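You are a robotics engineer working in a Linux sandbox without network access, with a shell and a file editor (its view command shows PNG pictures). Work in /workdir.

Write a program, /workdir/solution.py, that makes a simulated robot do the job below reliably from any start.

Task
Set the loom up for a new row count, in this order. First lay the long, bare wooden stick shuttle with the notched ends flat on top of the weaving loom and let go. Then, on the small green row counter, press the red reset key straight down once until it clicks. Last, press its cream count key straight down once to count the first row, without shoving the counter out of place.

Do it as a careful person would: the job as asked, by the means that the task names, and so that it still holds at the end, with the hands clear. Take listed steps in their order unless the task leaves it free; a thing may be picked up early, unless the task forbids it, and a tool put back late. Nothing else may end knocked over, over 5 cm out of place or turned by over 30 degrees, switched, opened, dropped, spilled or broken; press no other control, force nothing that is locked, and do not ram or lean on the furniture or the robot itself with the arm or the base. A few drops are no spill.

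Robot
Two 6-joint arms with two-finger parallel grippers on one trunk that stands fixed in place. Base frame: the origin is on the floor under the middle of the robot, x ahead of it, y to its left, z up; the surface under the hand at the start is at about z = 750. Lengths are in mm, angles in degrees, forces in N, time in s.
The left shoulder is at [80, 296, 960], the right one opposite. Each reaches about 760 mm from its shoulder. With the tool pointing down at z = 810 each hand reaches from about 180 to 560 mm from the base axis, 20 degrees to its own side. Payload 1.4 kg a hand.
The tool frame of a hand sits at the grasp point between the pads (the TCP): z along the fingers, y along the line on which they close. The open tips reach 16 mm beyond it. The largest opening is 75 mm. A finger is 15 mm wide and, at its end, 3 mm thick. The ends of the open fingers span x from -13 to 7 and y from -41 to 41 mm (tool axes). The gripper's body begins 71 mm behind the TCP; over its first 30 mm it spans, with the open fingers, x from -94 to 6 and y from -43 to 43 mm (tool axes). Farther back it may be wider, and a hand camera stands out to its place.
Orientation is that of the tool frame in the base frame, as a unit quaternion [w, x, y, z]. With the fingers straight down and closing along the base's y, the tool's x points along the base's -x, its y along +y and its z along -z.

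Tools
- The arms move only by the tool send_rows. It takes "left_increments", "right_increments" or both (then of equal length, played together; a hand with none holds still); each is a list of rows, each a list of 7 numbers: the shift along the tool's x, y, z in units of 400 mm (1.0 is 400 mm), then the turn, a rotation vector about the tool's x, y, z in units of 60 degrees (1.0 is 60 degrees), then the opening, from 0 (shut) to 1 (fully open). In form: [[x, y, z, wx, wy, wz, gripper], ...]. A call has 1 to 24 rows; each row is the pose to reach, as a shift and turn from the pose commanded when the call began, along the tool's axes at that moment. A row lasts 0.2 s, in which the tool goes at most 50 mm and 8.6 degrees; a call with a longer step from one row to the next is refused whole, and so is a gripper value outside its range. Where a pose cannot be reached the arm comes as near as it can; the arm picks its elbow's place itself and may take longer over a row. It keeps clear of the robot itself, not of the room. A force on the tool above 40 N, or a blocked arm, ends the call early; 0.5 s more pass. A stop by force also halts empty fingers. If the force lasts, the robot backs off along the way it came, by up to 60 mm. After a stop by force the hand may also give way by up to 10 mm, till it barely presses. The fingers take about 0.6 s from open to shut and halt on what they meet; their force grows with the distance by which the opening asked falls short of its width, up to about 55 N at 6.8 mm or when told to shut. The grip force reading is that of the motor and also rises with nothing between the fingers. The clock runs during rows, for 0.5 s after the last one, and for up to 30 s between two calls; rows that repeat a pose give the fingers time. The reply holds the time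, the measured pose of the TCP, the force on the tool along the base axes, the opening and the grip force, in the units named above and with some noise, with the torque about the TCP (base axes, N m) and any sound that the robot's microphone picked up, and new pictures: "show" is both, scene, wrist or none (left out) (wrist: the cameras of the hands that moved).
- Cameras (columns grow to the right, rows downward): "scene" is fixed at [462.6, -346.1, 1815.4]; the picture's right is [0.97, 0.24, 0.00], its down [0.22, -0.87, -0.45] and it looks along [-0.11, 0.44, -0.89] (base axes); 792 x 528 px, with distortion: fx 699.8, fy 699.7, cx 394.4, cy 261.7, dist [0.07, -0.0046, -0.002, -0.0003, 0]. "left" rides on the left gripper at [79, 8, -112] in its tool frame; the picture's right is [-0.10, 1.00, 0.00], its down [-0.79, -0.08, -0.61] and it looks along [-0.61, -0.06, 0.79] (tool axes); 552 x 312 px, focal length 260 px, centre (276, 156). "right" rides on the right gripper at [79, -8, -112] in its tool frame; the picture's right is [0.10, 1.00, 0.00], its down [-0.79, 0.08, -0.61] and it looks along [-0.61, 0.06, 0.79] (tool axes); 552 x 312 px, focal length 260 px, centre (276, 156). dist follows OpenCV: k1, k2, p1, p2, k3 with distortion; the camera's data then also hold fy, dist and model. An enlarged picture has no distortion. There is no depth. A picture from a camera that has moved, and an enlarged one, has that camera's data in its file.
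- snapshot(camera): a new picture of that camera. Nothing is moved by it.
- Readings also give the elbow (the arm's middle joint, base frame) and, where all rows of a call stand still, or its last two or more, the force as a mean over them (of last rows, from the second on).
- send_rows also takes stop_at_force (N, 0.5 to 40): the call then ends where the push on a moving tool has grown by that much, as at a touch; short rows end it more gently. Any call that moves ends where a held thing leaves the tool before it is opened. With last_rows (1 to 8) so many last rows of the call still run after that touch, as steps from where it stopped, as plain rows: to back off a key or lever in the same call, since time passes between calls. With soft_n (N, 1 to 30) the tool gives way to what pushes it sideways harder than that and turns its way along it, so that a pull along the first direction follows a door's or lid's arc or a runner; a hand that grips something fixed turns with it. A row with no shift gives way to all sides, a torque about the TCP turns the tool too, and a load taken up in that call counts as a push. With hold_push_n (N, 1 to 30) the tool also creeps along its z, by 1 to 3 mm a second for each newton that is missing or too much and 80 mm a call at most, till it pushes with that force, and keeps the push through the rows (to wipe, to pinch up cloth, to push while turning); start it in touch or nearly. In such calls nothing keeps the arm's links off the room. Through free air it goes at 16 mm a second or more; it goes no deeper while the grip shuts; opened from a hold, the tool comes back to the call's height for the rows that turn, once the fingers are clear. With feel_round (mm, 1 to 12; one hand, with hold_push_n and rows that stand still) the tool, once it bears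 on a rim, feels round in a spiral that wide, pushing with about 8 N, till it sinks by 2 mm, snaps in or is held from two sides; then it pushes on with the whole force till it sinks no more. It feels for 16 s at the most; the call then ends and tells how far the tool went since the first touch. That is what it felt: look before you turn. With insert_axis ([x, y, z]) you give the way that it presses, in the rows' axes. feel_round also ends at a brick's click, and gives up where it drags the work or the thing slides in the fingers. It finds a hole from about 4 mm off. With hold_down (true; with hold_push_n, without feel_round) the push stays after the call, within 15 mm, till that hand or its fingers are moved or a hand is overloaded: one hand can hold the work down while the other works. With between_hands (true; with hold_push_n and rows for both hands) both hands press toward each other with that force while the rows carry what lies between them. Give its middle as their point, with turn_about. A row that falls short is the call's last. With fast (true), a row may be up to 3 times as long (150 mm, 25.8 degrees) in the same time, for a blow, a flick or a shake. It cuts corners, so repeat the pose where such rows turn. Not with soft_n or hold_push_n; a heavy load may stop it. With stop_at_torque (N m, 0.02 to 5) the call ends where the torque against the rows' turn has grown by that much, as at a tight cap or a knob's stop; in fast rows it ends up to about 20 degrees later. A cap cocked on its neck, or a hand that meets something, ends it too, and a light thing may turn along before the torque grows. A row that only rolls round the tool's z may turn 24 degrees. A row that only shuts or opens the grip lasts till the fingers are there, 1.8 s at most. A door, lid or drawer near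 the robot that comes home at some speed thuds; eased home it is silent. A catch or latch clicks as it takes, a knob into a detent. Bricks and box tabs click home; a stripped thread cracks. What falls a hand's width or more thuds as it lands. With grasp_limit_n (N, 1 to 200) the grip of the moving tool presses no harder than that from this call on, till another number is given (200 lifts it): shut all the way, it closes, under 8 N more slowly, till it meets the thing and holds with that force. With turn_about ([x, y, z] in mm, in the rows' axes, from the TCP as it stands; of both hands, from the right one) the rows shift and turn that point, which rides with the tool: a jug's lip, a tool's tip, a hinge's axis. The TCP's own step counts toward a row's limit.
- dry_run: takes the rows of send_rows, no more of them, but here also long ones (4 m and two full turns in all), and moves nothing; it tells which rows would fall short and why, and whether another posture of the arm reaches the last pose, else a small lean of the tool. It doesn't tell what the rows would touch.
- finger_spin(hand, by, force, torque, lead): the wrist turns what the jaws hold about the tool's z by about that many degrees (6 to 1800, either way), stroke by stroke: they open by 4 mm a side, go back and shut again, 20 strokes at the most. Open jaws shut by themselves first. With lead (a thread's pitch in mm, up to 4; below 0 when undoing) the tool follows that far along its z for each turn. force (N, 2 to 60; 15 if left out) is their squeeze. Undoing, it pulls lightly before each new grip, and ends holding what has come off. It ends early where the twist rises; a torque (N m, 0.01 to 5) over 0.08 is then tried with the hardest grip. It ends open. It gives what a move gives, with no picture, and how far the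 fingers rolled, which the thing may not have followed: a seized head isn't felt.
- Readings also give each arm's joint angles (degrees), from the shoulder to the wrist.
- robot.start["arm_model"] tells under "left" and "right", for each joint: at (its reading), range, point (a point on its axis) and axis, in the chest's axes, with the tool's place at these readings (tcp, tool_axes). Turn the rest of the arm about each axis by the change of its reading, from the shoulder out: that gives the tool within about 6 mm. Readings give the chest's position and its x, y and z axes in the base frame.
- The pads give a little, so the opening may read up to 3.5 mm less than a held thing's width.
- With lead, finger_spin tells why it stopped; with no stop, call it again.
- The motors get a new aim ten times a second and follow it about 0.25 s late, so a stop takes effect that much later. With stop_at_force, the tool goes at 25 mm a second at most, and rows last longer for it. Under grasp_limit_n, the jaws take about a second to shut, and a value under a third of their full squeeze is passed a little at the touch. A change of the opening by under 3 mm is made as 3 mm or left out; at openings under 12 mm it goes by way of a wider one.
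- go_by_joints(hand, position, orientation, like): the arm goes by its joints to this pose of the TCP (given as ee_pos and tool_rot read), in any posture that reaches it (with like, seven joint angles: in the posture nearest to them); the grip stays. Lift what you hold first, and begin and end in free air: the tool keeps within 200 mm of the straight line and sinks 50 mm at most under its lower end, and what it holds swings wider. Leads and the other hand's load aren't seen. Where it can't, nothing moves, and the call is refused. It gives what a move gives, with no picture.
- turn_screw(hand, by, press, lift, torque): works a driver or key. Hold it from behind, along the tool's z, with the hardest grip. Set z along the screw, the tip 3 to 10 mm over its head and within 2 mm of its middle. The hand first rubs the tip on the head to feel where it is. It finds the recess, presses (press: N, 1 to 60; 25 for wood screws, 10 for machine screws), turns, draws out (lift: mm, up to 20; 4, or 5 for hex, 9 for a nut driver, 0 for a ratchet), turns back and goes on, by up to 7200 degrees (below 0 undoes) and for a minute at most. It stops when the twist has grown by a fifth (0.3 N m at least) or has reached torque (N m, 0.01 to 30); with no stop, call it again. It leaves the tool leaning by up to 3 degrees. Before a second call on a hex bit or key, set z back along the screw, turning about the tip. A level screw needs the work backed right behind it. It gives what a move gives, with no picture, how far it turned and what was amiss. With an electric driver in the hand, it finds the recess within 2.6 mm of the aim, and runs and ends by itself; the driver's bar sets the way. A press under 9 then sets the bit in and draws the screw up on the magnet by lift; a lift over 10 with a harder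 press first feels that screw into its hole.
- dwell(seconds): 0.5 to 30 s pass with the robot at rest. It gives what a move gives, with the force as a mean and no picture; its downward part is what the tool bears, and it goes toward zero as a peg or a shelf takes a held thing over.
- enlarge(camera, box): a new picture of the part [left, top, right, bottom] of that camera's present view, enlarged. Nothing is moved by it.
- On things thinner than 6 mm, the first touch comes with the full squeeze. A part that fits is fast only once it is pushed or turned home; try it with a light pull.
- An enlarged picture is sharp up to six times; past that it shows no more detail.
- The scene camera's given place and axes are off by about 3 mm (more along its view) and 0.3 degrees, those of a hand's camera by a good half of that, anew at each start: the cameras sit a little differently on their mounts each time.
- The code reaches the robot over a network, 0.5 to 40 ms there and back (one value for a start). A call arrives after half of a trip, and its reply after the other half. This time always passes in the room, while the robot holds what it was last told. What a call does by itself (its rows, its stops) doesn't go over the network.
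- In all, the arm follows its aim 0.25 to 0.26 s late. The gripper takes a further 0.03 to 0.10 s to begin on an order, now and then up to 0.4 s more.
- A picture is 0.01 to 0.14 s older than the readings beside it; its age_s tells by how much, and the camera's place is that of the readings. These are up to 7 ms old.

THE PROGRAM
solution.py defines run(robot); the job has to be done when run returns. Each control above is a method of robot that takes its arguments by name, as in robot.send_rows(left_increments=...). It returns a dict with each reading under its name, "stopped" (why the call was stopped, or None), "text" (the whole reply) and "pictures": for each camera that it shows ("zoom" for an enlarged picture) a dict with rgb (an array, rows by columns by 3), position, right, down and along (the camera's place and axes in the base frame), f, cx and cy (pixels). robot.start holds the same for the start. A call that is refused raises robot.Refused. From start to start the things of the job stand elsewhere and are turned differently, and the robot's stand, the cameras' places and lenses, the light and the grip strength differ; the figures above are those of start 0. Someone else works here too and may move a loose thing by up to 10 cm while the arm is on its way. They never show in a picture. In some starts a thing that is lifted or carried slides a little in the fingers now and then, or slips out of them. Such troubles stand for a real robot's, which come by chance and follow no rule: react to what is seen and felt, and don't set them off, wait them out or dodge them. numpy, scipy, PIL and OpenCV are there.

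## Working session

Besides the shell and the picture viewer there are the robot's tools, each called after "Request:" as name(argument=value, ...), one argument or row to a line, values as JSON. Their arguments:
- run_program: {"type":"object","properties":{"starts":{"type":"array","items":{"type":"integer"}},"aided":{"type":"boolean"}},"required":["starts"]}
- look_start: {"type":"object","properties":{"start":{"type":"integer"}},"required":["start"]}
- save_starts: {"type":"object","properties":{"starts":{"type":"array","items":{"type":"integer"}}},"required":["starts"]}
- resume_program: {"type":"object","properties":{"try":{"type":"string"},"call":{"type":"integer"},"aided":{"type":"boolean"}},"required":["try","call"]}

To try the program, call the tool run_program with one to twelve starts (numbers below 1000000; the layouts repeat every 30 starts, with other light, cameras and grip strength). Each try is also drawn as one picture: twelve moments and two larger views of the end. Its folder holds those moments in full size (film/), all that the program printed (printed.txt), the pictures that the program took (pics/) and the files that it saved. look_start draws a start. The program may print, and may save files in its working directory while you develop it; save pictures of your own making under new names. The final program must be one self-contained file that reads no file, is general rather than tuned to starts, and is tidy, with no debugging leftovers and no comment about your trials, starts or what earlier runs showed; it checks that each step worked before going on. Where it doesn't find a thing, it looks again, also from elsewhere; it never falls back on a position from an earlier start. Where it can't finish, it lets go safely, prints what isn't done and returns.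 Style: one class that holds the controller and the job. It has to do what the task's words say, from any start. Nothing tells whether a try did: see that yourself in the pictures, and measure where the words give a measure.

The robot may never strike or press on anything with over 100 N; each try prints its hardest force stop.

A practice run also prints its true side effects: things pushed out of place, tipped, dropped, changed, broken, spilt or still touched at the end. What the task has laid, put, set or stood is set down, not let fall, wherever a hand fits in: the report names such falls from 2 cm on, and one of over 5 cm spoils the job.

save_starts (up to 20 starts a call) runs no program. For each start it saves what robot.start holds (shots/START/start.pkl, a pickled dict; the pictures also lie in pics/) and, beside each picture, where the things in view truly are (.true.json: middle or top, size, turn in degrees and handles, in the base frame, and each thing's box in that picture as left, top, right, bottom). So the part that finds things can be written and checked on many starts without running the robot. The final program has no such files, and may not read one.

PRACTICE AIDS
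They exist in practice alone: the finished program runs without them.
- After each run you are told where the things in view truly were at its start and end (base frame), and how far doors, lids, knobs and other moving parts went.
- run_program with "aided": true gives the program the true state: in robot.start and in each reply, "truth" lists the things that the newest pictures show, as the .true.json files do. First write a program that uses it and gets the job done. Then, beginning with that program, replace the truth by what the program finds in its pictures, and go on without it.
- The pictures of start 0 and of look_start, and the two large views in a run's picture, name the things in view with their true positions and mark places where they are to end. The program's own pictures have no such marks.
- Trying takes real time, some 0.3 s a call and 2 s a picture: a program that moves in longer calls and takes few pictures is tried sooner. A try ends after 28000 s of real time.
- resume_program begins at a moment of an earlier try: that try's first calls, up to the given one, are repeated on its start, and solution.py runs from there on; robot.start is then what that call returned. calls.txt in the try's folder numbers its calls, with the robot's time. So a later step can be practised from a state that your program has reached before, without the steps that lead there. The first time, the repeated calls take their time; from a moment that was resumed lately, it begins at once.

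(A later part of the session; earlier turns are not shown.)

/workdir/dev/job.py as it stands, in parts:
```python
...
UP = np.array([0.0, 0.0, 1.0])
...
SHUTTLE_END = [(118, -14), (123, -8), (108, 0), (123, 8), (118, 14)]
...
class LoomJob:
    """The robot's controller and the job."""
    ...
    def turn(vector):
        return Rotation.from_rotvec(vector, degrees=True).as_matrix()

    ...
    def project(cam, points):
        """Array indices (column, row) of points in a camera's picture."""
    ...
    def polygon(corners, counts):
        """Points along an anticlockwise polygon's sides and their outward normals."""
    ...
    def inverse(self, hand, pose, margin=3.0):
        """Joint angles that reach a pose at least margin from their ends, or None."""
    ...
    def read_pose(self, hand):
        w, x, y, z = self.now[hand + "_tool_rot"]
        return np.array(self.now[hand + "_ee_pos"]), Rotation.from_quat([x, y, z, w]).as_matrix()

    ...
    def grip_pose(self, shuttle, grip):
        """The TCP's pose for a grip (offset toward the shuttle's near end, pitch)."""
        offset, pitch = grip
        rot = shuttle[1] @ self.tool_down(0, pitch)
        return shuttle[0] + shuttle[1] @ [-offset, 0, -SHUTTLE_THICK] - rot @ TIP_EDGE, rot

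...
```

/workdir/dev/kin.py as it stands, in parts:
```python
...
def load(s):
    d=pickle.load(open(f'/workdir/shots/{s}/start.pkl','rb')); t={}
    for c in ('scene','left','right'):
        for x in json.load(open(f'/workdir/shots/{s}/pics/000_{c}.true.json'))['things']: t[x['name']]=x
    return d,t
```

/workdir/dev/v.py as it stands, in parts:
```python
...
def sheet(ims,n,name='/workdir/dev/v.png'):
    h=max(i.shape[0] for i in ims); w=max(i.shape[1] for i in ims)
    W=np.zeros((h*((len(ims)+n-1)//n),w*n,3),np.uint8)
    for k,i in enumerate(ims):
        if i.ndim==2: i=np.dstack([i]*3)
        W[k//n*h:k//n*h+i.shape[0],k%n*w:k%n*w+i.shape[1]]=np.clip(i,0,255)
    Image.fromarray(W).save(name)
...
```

View /workdir/runs/009_start7/film.png

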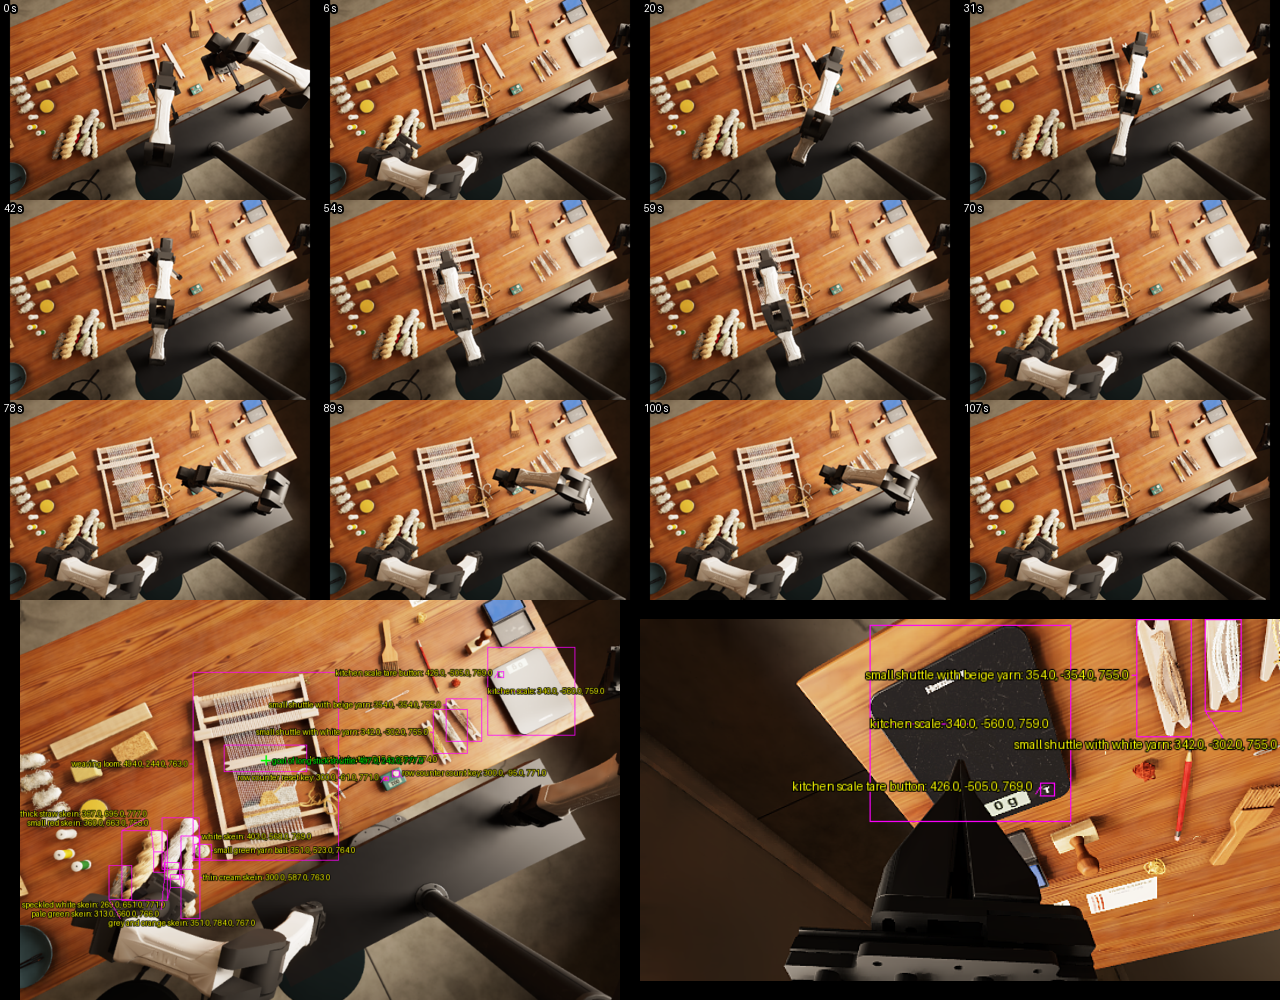

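```bash
cd /workdir/dev && cat > t2.py <<'E'
from v import *
from job import *
F=pickle.load(open('/workdir/runs/009_start7/fits.pkl','rb'))
class Rb: pass
L=pickle.load(open('/workdir/runs/009_start7/log.pkl','rb'))
rb=Rb(); rb.start=L[0]; j=LoomJob(rb)
ims=[]
for name,n,a,r in F:
    if name!='fit_shuttle' or a[0]['rgb'].shape[1]>700: continue
    im=cv2.resize(a[0]['rgb'],None,fx=1.2,fy=1.2)
    for pose,col in ((a[1],(0,0,255)),(r[0],(0,255,0))):
        P,_=j.polygon([(x * s, y * s) for s in (1, -1) for x, y in SHUTTLE_END],[2, 4, 4, 2, 30] * 2)
        for u in j.project(a[0],P@pose[1].T+pose[0]): cv2.circle(im,tuple(int(v) for v in (u+.5)*1.2),1,col,-1)
    ims.append(im); print(n,r[1:])
sheet(ims,2)
E
python3 t2.py
```

```text
Traceback (most recent call last):
  File "/workdir/dev/t2.py", line 15, in <module>
    sheet(ims,2)
    ~~~~~^^^^^^^
  File "/workdir/dev/v.py", line 5, in sheet
    h=max(i.shape[0] for i in ims); w=max(i.shape[1] for i in ims)
ValueError: max() iterable argument is empty
```

View /workdir/dev/v.png

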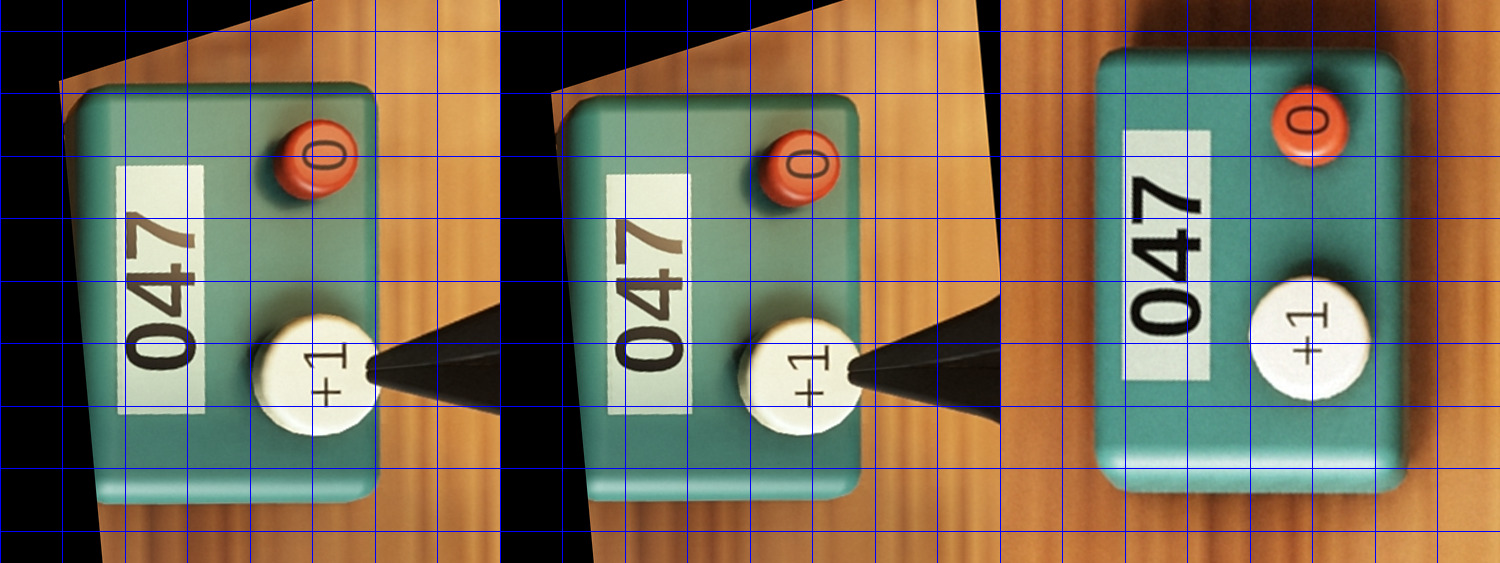

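```bash
cd /workdir/dev && python3 -c "
import pickle
F=pickle.load(open('/workdir/runs/009_start7/fits.pkl','rb'))
for name,n,a,r in F: print(name,n,a[0]['rgb'].shape,a[0].get('dist'))
L=pickle.load(open('/workdir/runs/009_start7/log.pkl','rb'))
for c,p in L[0]['pictures'].items(): print(c,p['rgb'].shape,{k:v for k,v in p.items() if k!='rgb'})
print(L[0]['arm_model']['left'])
"
```

```text
scene (528, 792, 3) {'position': array([ 275.6,  178.7, 1813.8]), 'right': array([-0.451 , -0.8925,  0.    ]), 'down': array([-0.8913,  0.4503, -0.0527]), 'along': array([ 0.047 , -0.0238, -0.9986]), 'f': 463.5, 'cx': 394.4, 'cy': 261.7, 'fy': 463.4, 'dist': array([ 0.07  , -0.0046, -0.002 , -0.0003,  0.    ]), 'model': 'radial', 'age_s': 0.042}
right (312, 552, 3) {'position': array([ 223.9, -146.8, 1123.8]), 'right': array([-0.1022,  0.9947,  0.0071]), 'down': array([0.7881, 0.0767, 0.6107]), 'along': array([ 0.6069,  0.068 , -0.7918]), 'f': 260.0, 'cx': 276.0, 'cy': 156.0, 'age_s': 0.034}
left (312, 552, 3) {'position': array([ 233.1,  121. , 1065.6]), 'right': array([ 0.0987,  0.9951, -0.0065]), 'down': array([ 0.7868, -0.0741,  0.6128]), 'along': array([ 0.6093, -0.0657, -0.7903]), 'f': 260.0, 'cx': 276.0, 'cy': 156.0, 'age_s': 0.048}
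{'at': [32.13, 17.51, 0.0, 90.35, 71.95, 89.67, 32.02], 'range': [[-148.0, 173.0], [-88.0, 118.0], [0.0, 0.0], [2.0, 175.0], [-88.0, 88.0], [2.0, 178.0], [-118.0, 118.0]], 'point': [[60.0, 300.0, -40.9], [76.9, 289.3, 0.0], [76.9, 289.3, 0.0], [144.2, 247.1, 251.8], [357.3, 113.3, 233.7], [390.9, 92.2, 159.9], [357.5, 112.9, 124.4]], 'axis': [[0.0, 0.0, -1.0], [0.5318, 0.8468, 0.0], [0.0, 0.0, 0.0], [0.5318, 0.8468, 0.0], [0.5318, 0.8468, 0.0], [0.8468, -0.5318, 0.0034], [0.0002, 0.0066, 1.0]], 'slides': [False, False, False, False, False, False, False], 'tcp': [313.5, 112.2, -6.5], 'tool_axes': [[-1.0, 0.002, 0.0002], [0.002, 1.0, -0.0066], [-0.0002, -0.0066, -1.0]]}
```

```bash
cd /workdir/dev && cat > t2.py <<'E'
from v import *
from job import *
class Rb: pass
L=pickle.load(open('/workdir/runs/009_start7/log.pkl','rb'))
rb=Rb(); rb.start=L[0]; j=LoomJob(rb)
ims=[]
print(L[28].keys())
for n in (8,13,28,32,36):
    cam=L[n]['pictures']['left']
    k=n
    while 'left_ee_pos' not in L[k]: k-=1
    j.now=L[k]; pos,rot=j.read_pose('left')
    p,r=j.grip_pose((np.zeros(3),np.eye(3)),(0,20)); held=(-r.T@p,r.T)
    pose=(pos+rot@held[0],rot@held[1])
    im=cv2.resize(cam['rgb'],None,fx=1.3,fy=1.3)
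    if n>20:
        P,_=j.polygon([(x * s, y * s) for s in (1, -1) for x, y in SHUTTLE_END],[2, 4, 4, 2, 30] * 2)
        for u in j.project(cam,P@pose[1].T+pose[0]): cv2.circle(im,tuple(int(v) for v in (u+.5)*1.3),1,(0,0,255),-1)
    ims.append(im)
sheet(ims,2)
E
python3 t2.py
```

```text
dict_keys(['stopped', 'text', 'taken', 'truth', 'pictures'])
```

View /workdir/dev/v.png

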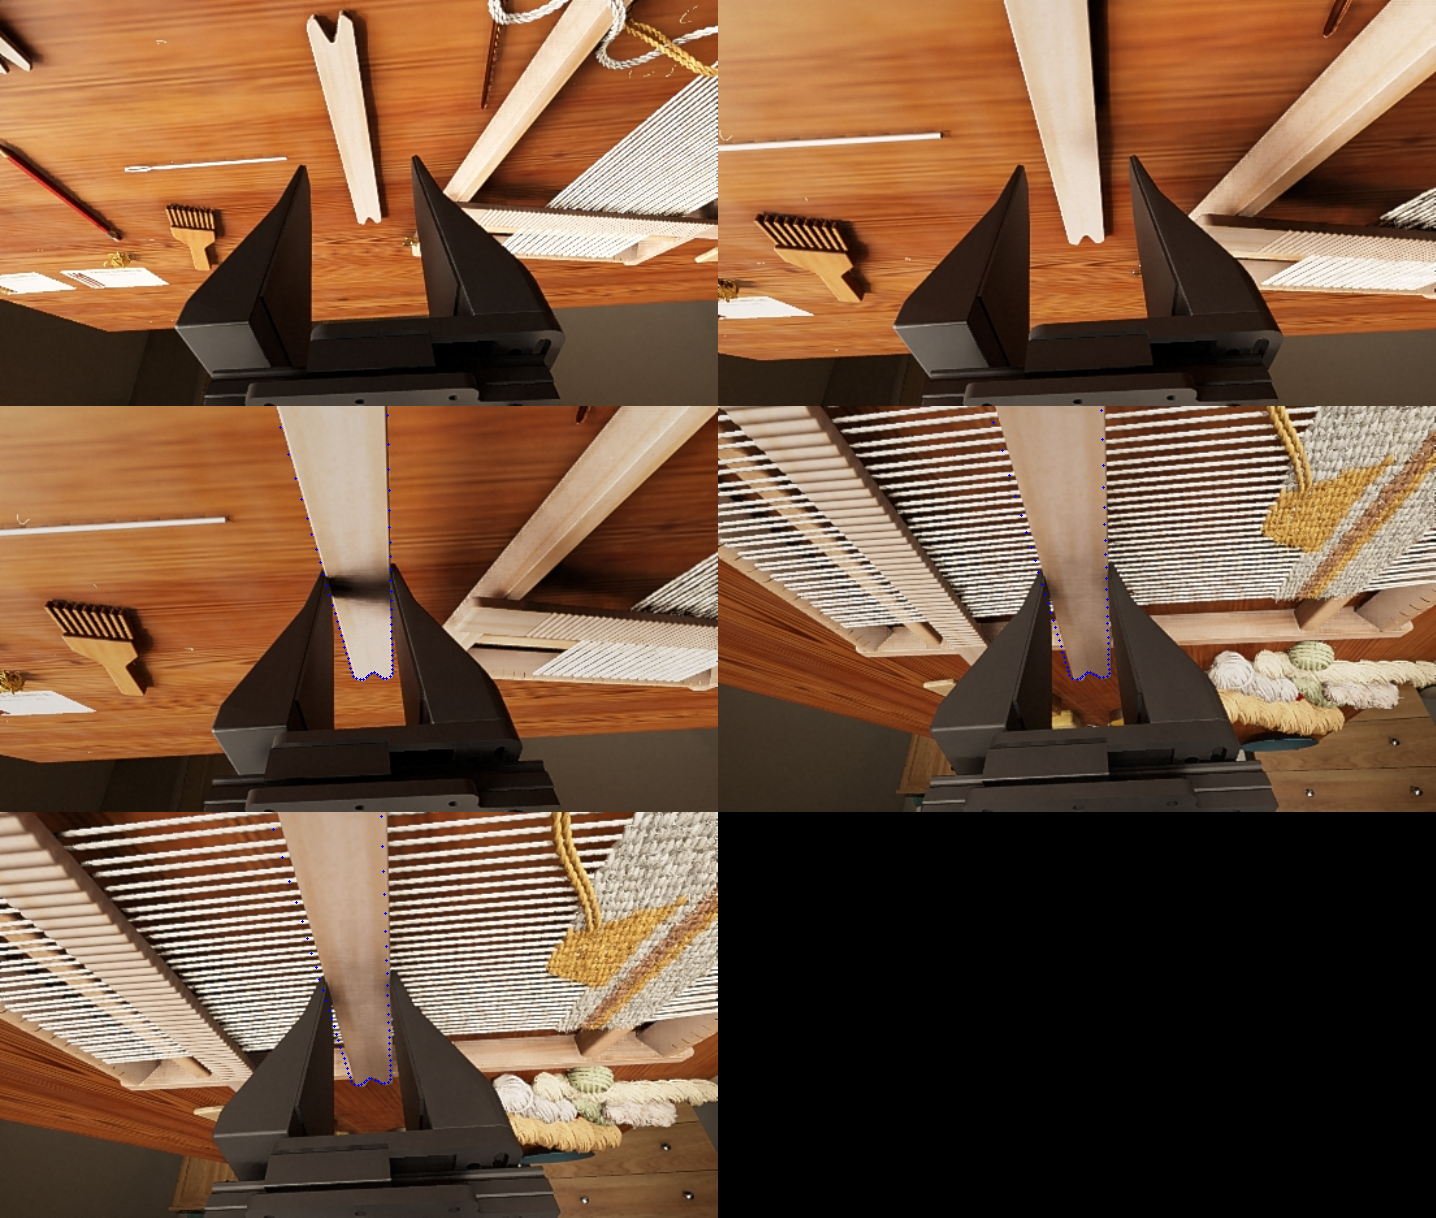

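```bash
cd /workdir/dev && cat > t3.py <<'E'
from kin import *
from job import *
class Rb: pass
L=pickle.load(open('/workdir/runs/009_start7/log.pkl','rb'))
for n in (7,9,10,12,18,23,26,31,44): print(n,L[n]['left_joint angles'],L[n]['left_ee_pos'])
for s in range(30):
    d,t=load(s); rb=Rb(); rb.start=d; j=LoomJob(rb)
    sh=t['long stick shuttle']; c=np.array(sh['centre'],float); c[2]=757; yaw=(sh['yaw']+90)%180-90 if 'yaw' in sh else None
    if yaw is None: print(sh); break
    out=[]
    for hand in ('left','right'):
      for off,pitch in ((0,0),(0,20),(0,30),(50,20),(50,30),(90,20),(90,30)):
        best=None
        for fl in (0,180):
            p,r=j.grip_pose((c,j.turn((yaw+fl)*UP)),(off,pitch))
            q=[j.inverse(hand,(p+h*UP,r),1) for h in (0,62)]
            if all(x is not None for x in q): 
                e=min(x[2] for x in q); best=e if best is None else max(best,e)
        out.append('--' if best is None else '%2d'%best)
      out.append('|')
    print(s,c[:2],yaw,t['weaving loom']['centre'][:2],' '.join(out))
E
python3 t3.py
```

```text
7 [46.0, 41.6, 0.0, 71.3, 53.5, 104.6, 47.2] [395.8, -31.9, 874.2]
9 [38.7, 75.1, 0.0, 18.0, 71.0, 103.8, 41.9] [502.6, -40.0, 832.5]
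10 [38.3, 75.3, 0.0, 25.6, 65.2, 103.8, 41.6] [501.2, -34.4, 796.3]
12 [37.9, 74.6, 0.0, 27.1, 63.3, 103.1, 40.9] [505.4, -34.7, 796.2]
18 [37.9, 77.6, 0.0, 25.7, 62.1, 103.1, 41.4] [507.0, -36.4, 776.0]
23 [37.9, 76.6, 0.0, 29.3, 58.7, 103.1, 41.3] [508.6, -37.6, 769.2]
26 [37.9, 76.5, 0.0, 16.1, 71.0, 103.1, 41.2] [508.3, -37.5, 828.5]
31 [10.9, 45.0, 0.0, 75.0, 57.3, 112.0, 88.3] [514.8, 234.3, 831.5]
44 [10.7, 50.7, 0.0, 75.4, 53.0, 112.0, 88.3] [516.2, 235.2, 787.0]
0 [574. -32.] 0.0 [494.0, 294.0] -- -- -- -- 48 43 65 | -- -- 47 48 70 67 84 |
1 [591. -47.] -4.0 [494.0, 244.0] -- -- -- -- 33 21 58 | -- -- 38 40 65 62 79 |
2 [535.  17.] -8.0 [544.0, 294.0] -- 35 65 66 84 81 96 | -- -- 43 43 64 60 74 |
3 [616. -43.] -9.0 [494.0, 244.0] -- -- -- -- -- -- 53 | -- -- -- -- 47 42 64 |
4 [566.   3.] -7.0 [494.0, 294.0] -- -- 43 45 69 66 84 | -- -- 26 28 57 53 70 |
5 [566. -25.] 7.0 [494.0, 244.0] -- -- -- -- 48 43 63 | -- -- 52 54 75 72 88 |
6 [415. -51.] 10.0 [444.0, 244.0] -- 62 74 74 82 80 87 | 61 94 107 108 119 117 127 |
7 [509. -38.] 3.0 [494.0, 244.0] -- -- 51 51 69 66 80 | -- 59 78 79 93 91 103 |
8 [531. -53.] 15.0 [494.0, 244.0] -- -- -- -- 38 32 51 | -- 54 76 78 94 92 106 |
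9 [525. -47.] -3.0 [494.0, 244.0] -- -- 42 43 66 63 78 | -- 52 72 73 88 85 98 |
10 [446. -58.] 12.0 [444.0, 244.0] -- 45 61 61 71 69 77 | 47 88 102 102 115 113 124 |
11 [456. -39.] 1.0 [494.0, 244.0] -- 55 72 72 85 82 92 | 33 79 93 93 105 103 113 |
12 [574. -57.] -9.0 [494.0, 244.0] -- -- -- -- 45 39 65 | -- -- 51 51 71 68 82 |
13 [507. -33.] 8.0 [494.0, 244.0] -- -- 51 51 67 64 77 | -- 59 79 80 95 92 105 |
14 [502. -40.] -1.0 [544.0, 244.0] -- -- 56 57 74 71 84 | -- 62 79 80 94 91 103 |
15 [533. -53.] -15.0 [494.0, 244.0] -- -- 41 43 69 65 83 | -- 46 66 66 79 77 87 |
16 [433. -33.] 3.0 [444.0, 244.0] -- 65 79 79 90 87 96 | 48 85 98 98 109 107 117 |
17 [505. -58.] 4.0 [444.0, 244.0] -- -- 42 42 62 59 73 | -- 66 84 84 99 96 108 |
18 [490. -56.] -6.0 [444.0, 244.0] -- 19 57 58 76 73 87 | -- 70 85 85 97 95 105 |
19 [519. -38.] 5.0 [544.0, 244.0] -- -- 45 45 65 61 75 | -- 54 75 76 91 89 102 |
20 [480.  11.] 6.0 [494.0, 294.0] -- 61 77 77 89 87 97 | -- 56 76 76 91 88 101 |
21 [597. -35.] 11.0 [494.0, 244.0] -- -- -- -- -- -- 36 | -- -- 36 39 67 64 83 |
22 [636. -55.] -3.0 [544.0, 244.0] -- -- -- -- -- -- -- | -- -- -- -- 45 39 65 |
23 [508. -45.] -4.0 [494.0, 244.0] -- -- 53 54 73 70 84 | -- 60 78 78 92 89 101 |
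24 [560. -48.] -17.0 [544.0, 244.0] -- -- -- 21 61 57 78 | -- -- 50 50 67 64 77 |
25 [523.  19.] -8.0 [544.0, 294.0] -- 45 70 71 87 85 99 | -- -- 49 49 67 64 77 |
26 [476. -40.] -11.0 [444.0, 244.0] -- 47 70 71 87 84 97 | -- 70 84 83 94 92 101 |
27 [553. -42.] 17.0 [494.0, 244.0] -- -- -- -- 22 -- 43 | -- 34 66 67 86 83 99 |
28 [450. -83.] 85.0 [494.0, 294.0] -- 26 53 53 67 64 74 | 63 85 93 93 99 97 102 |
29 [429. -33.] -3.0 [444.0, 244.0] -- 68 83 83 94 92 102 | 52 85 97 97 107 105 114 |
```

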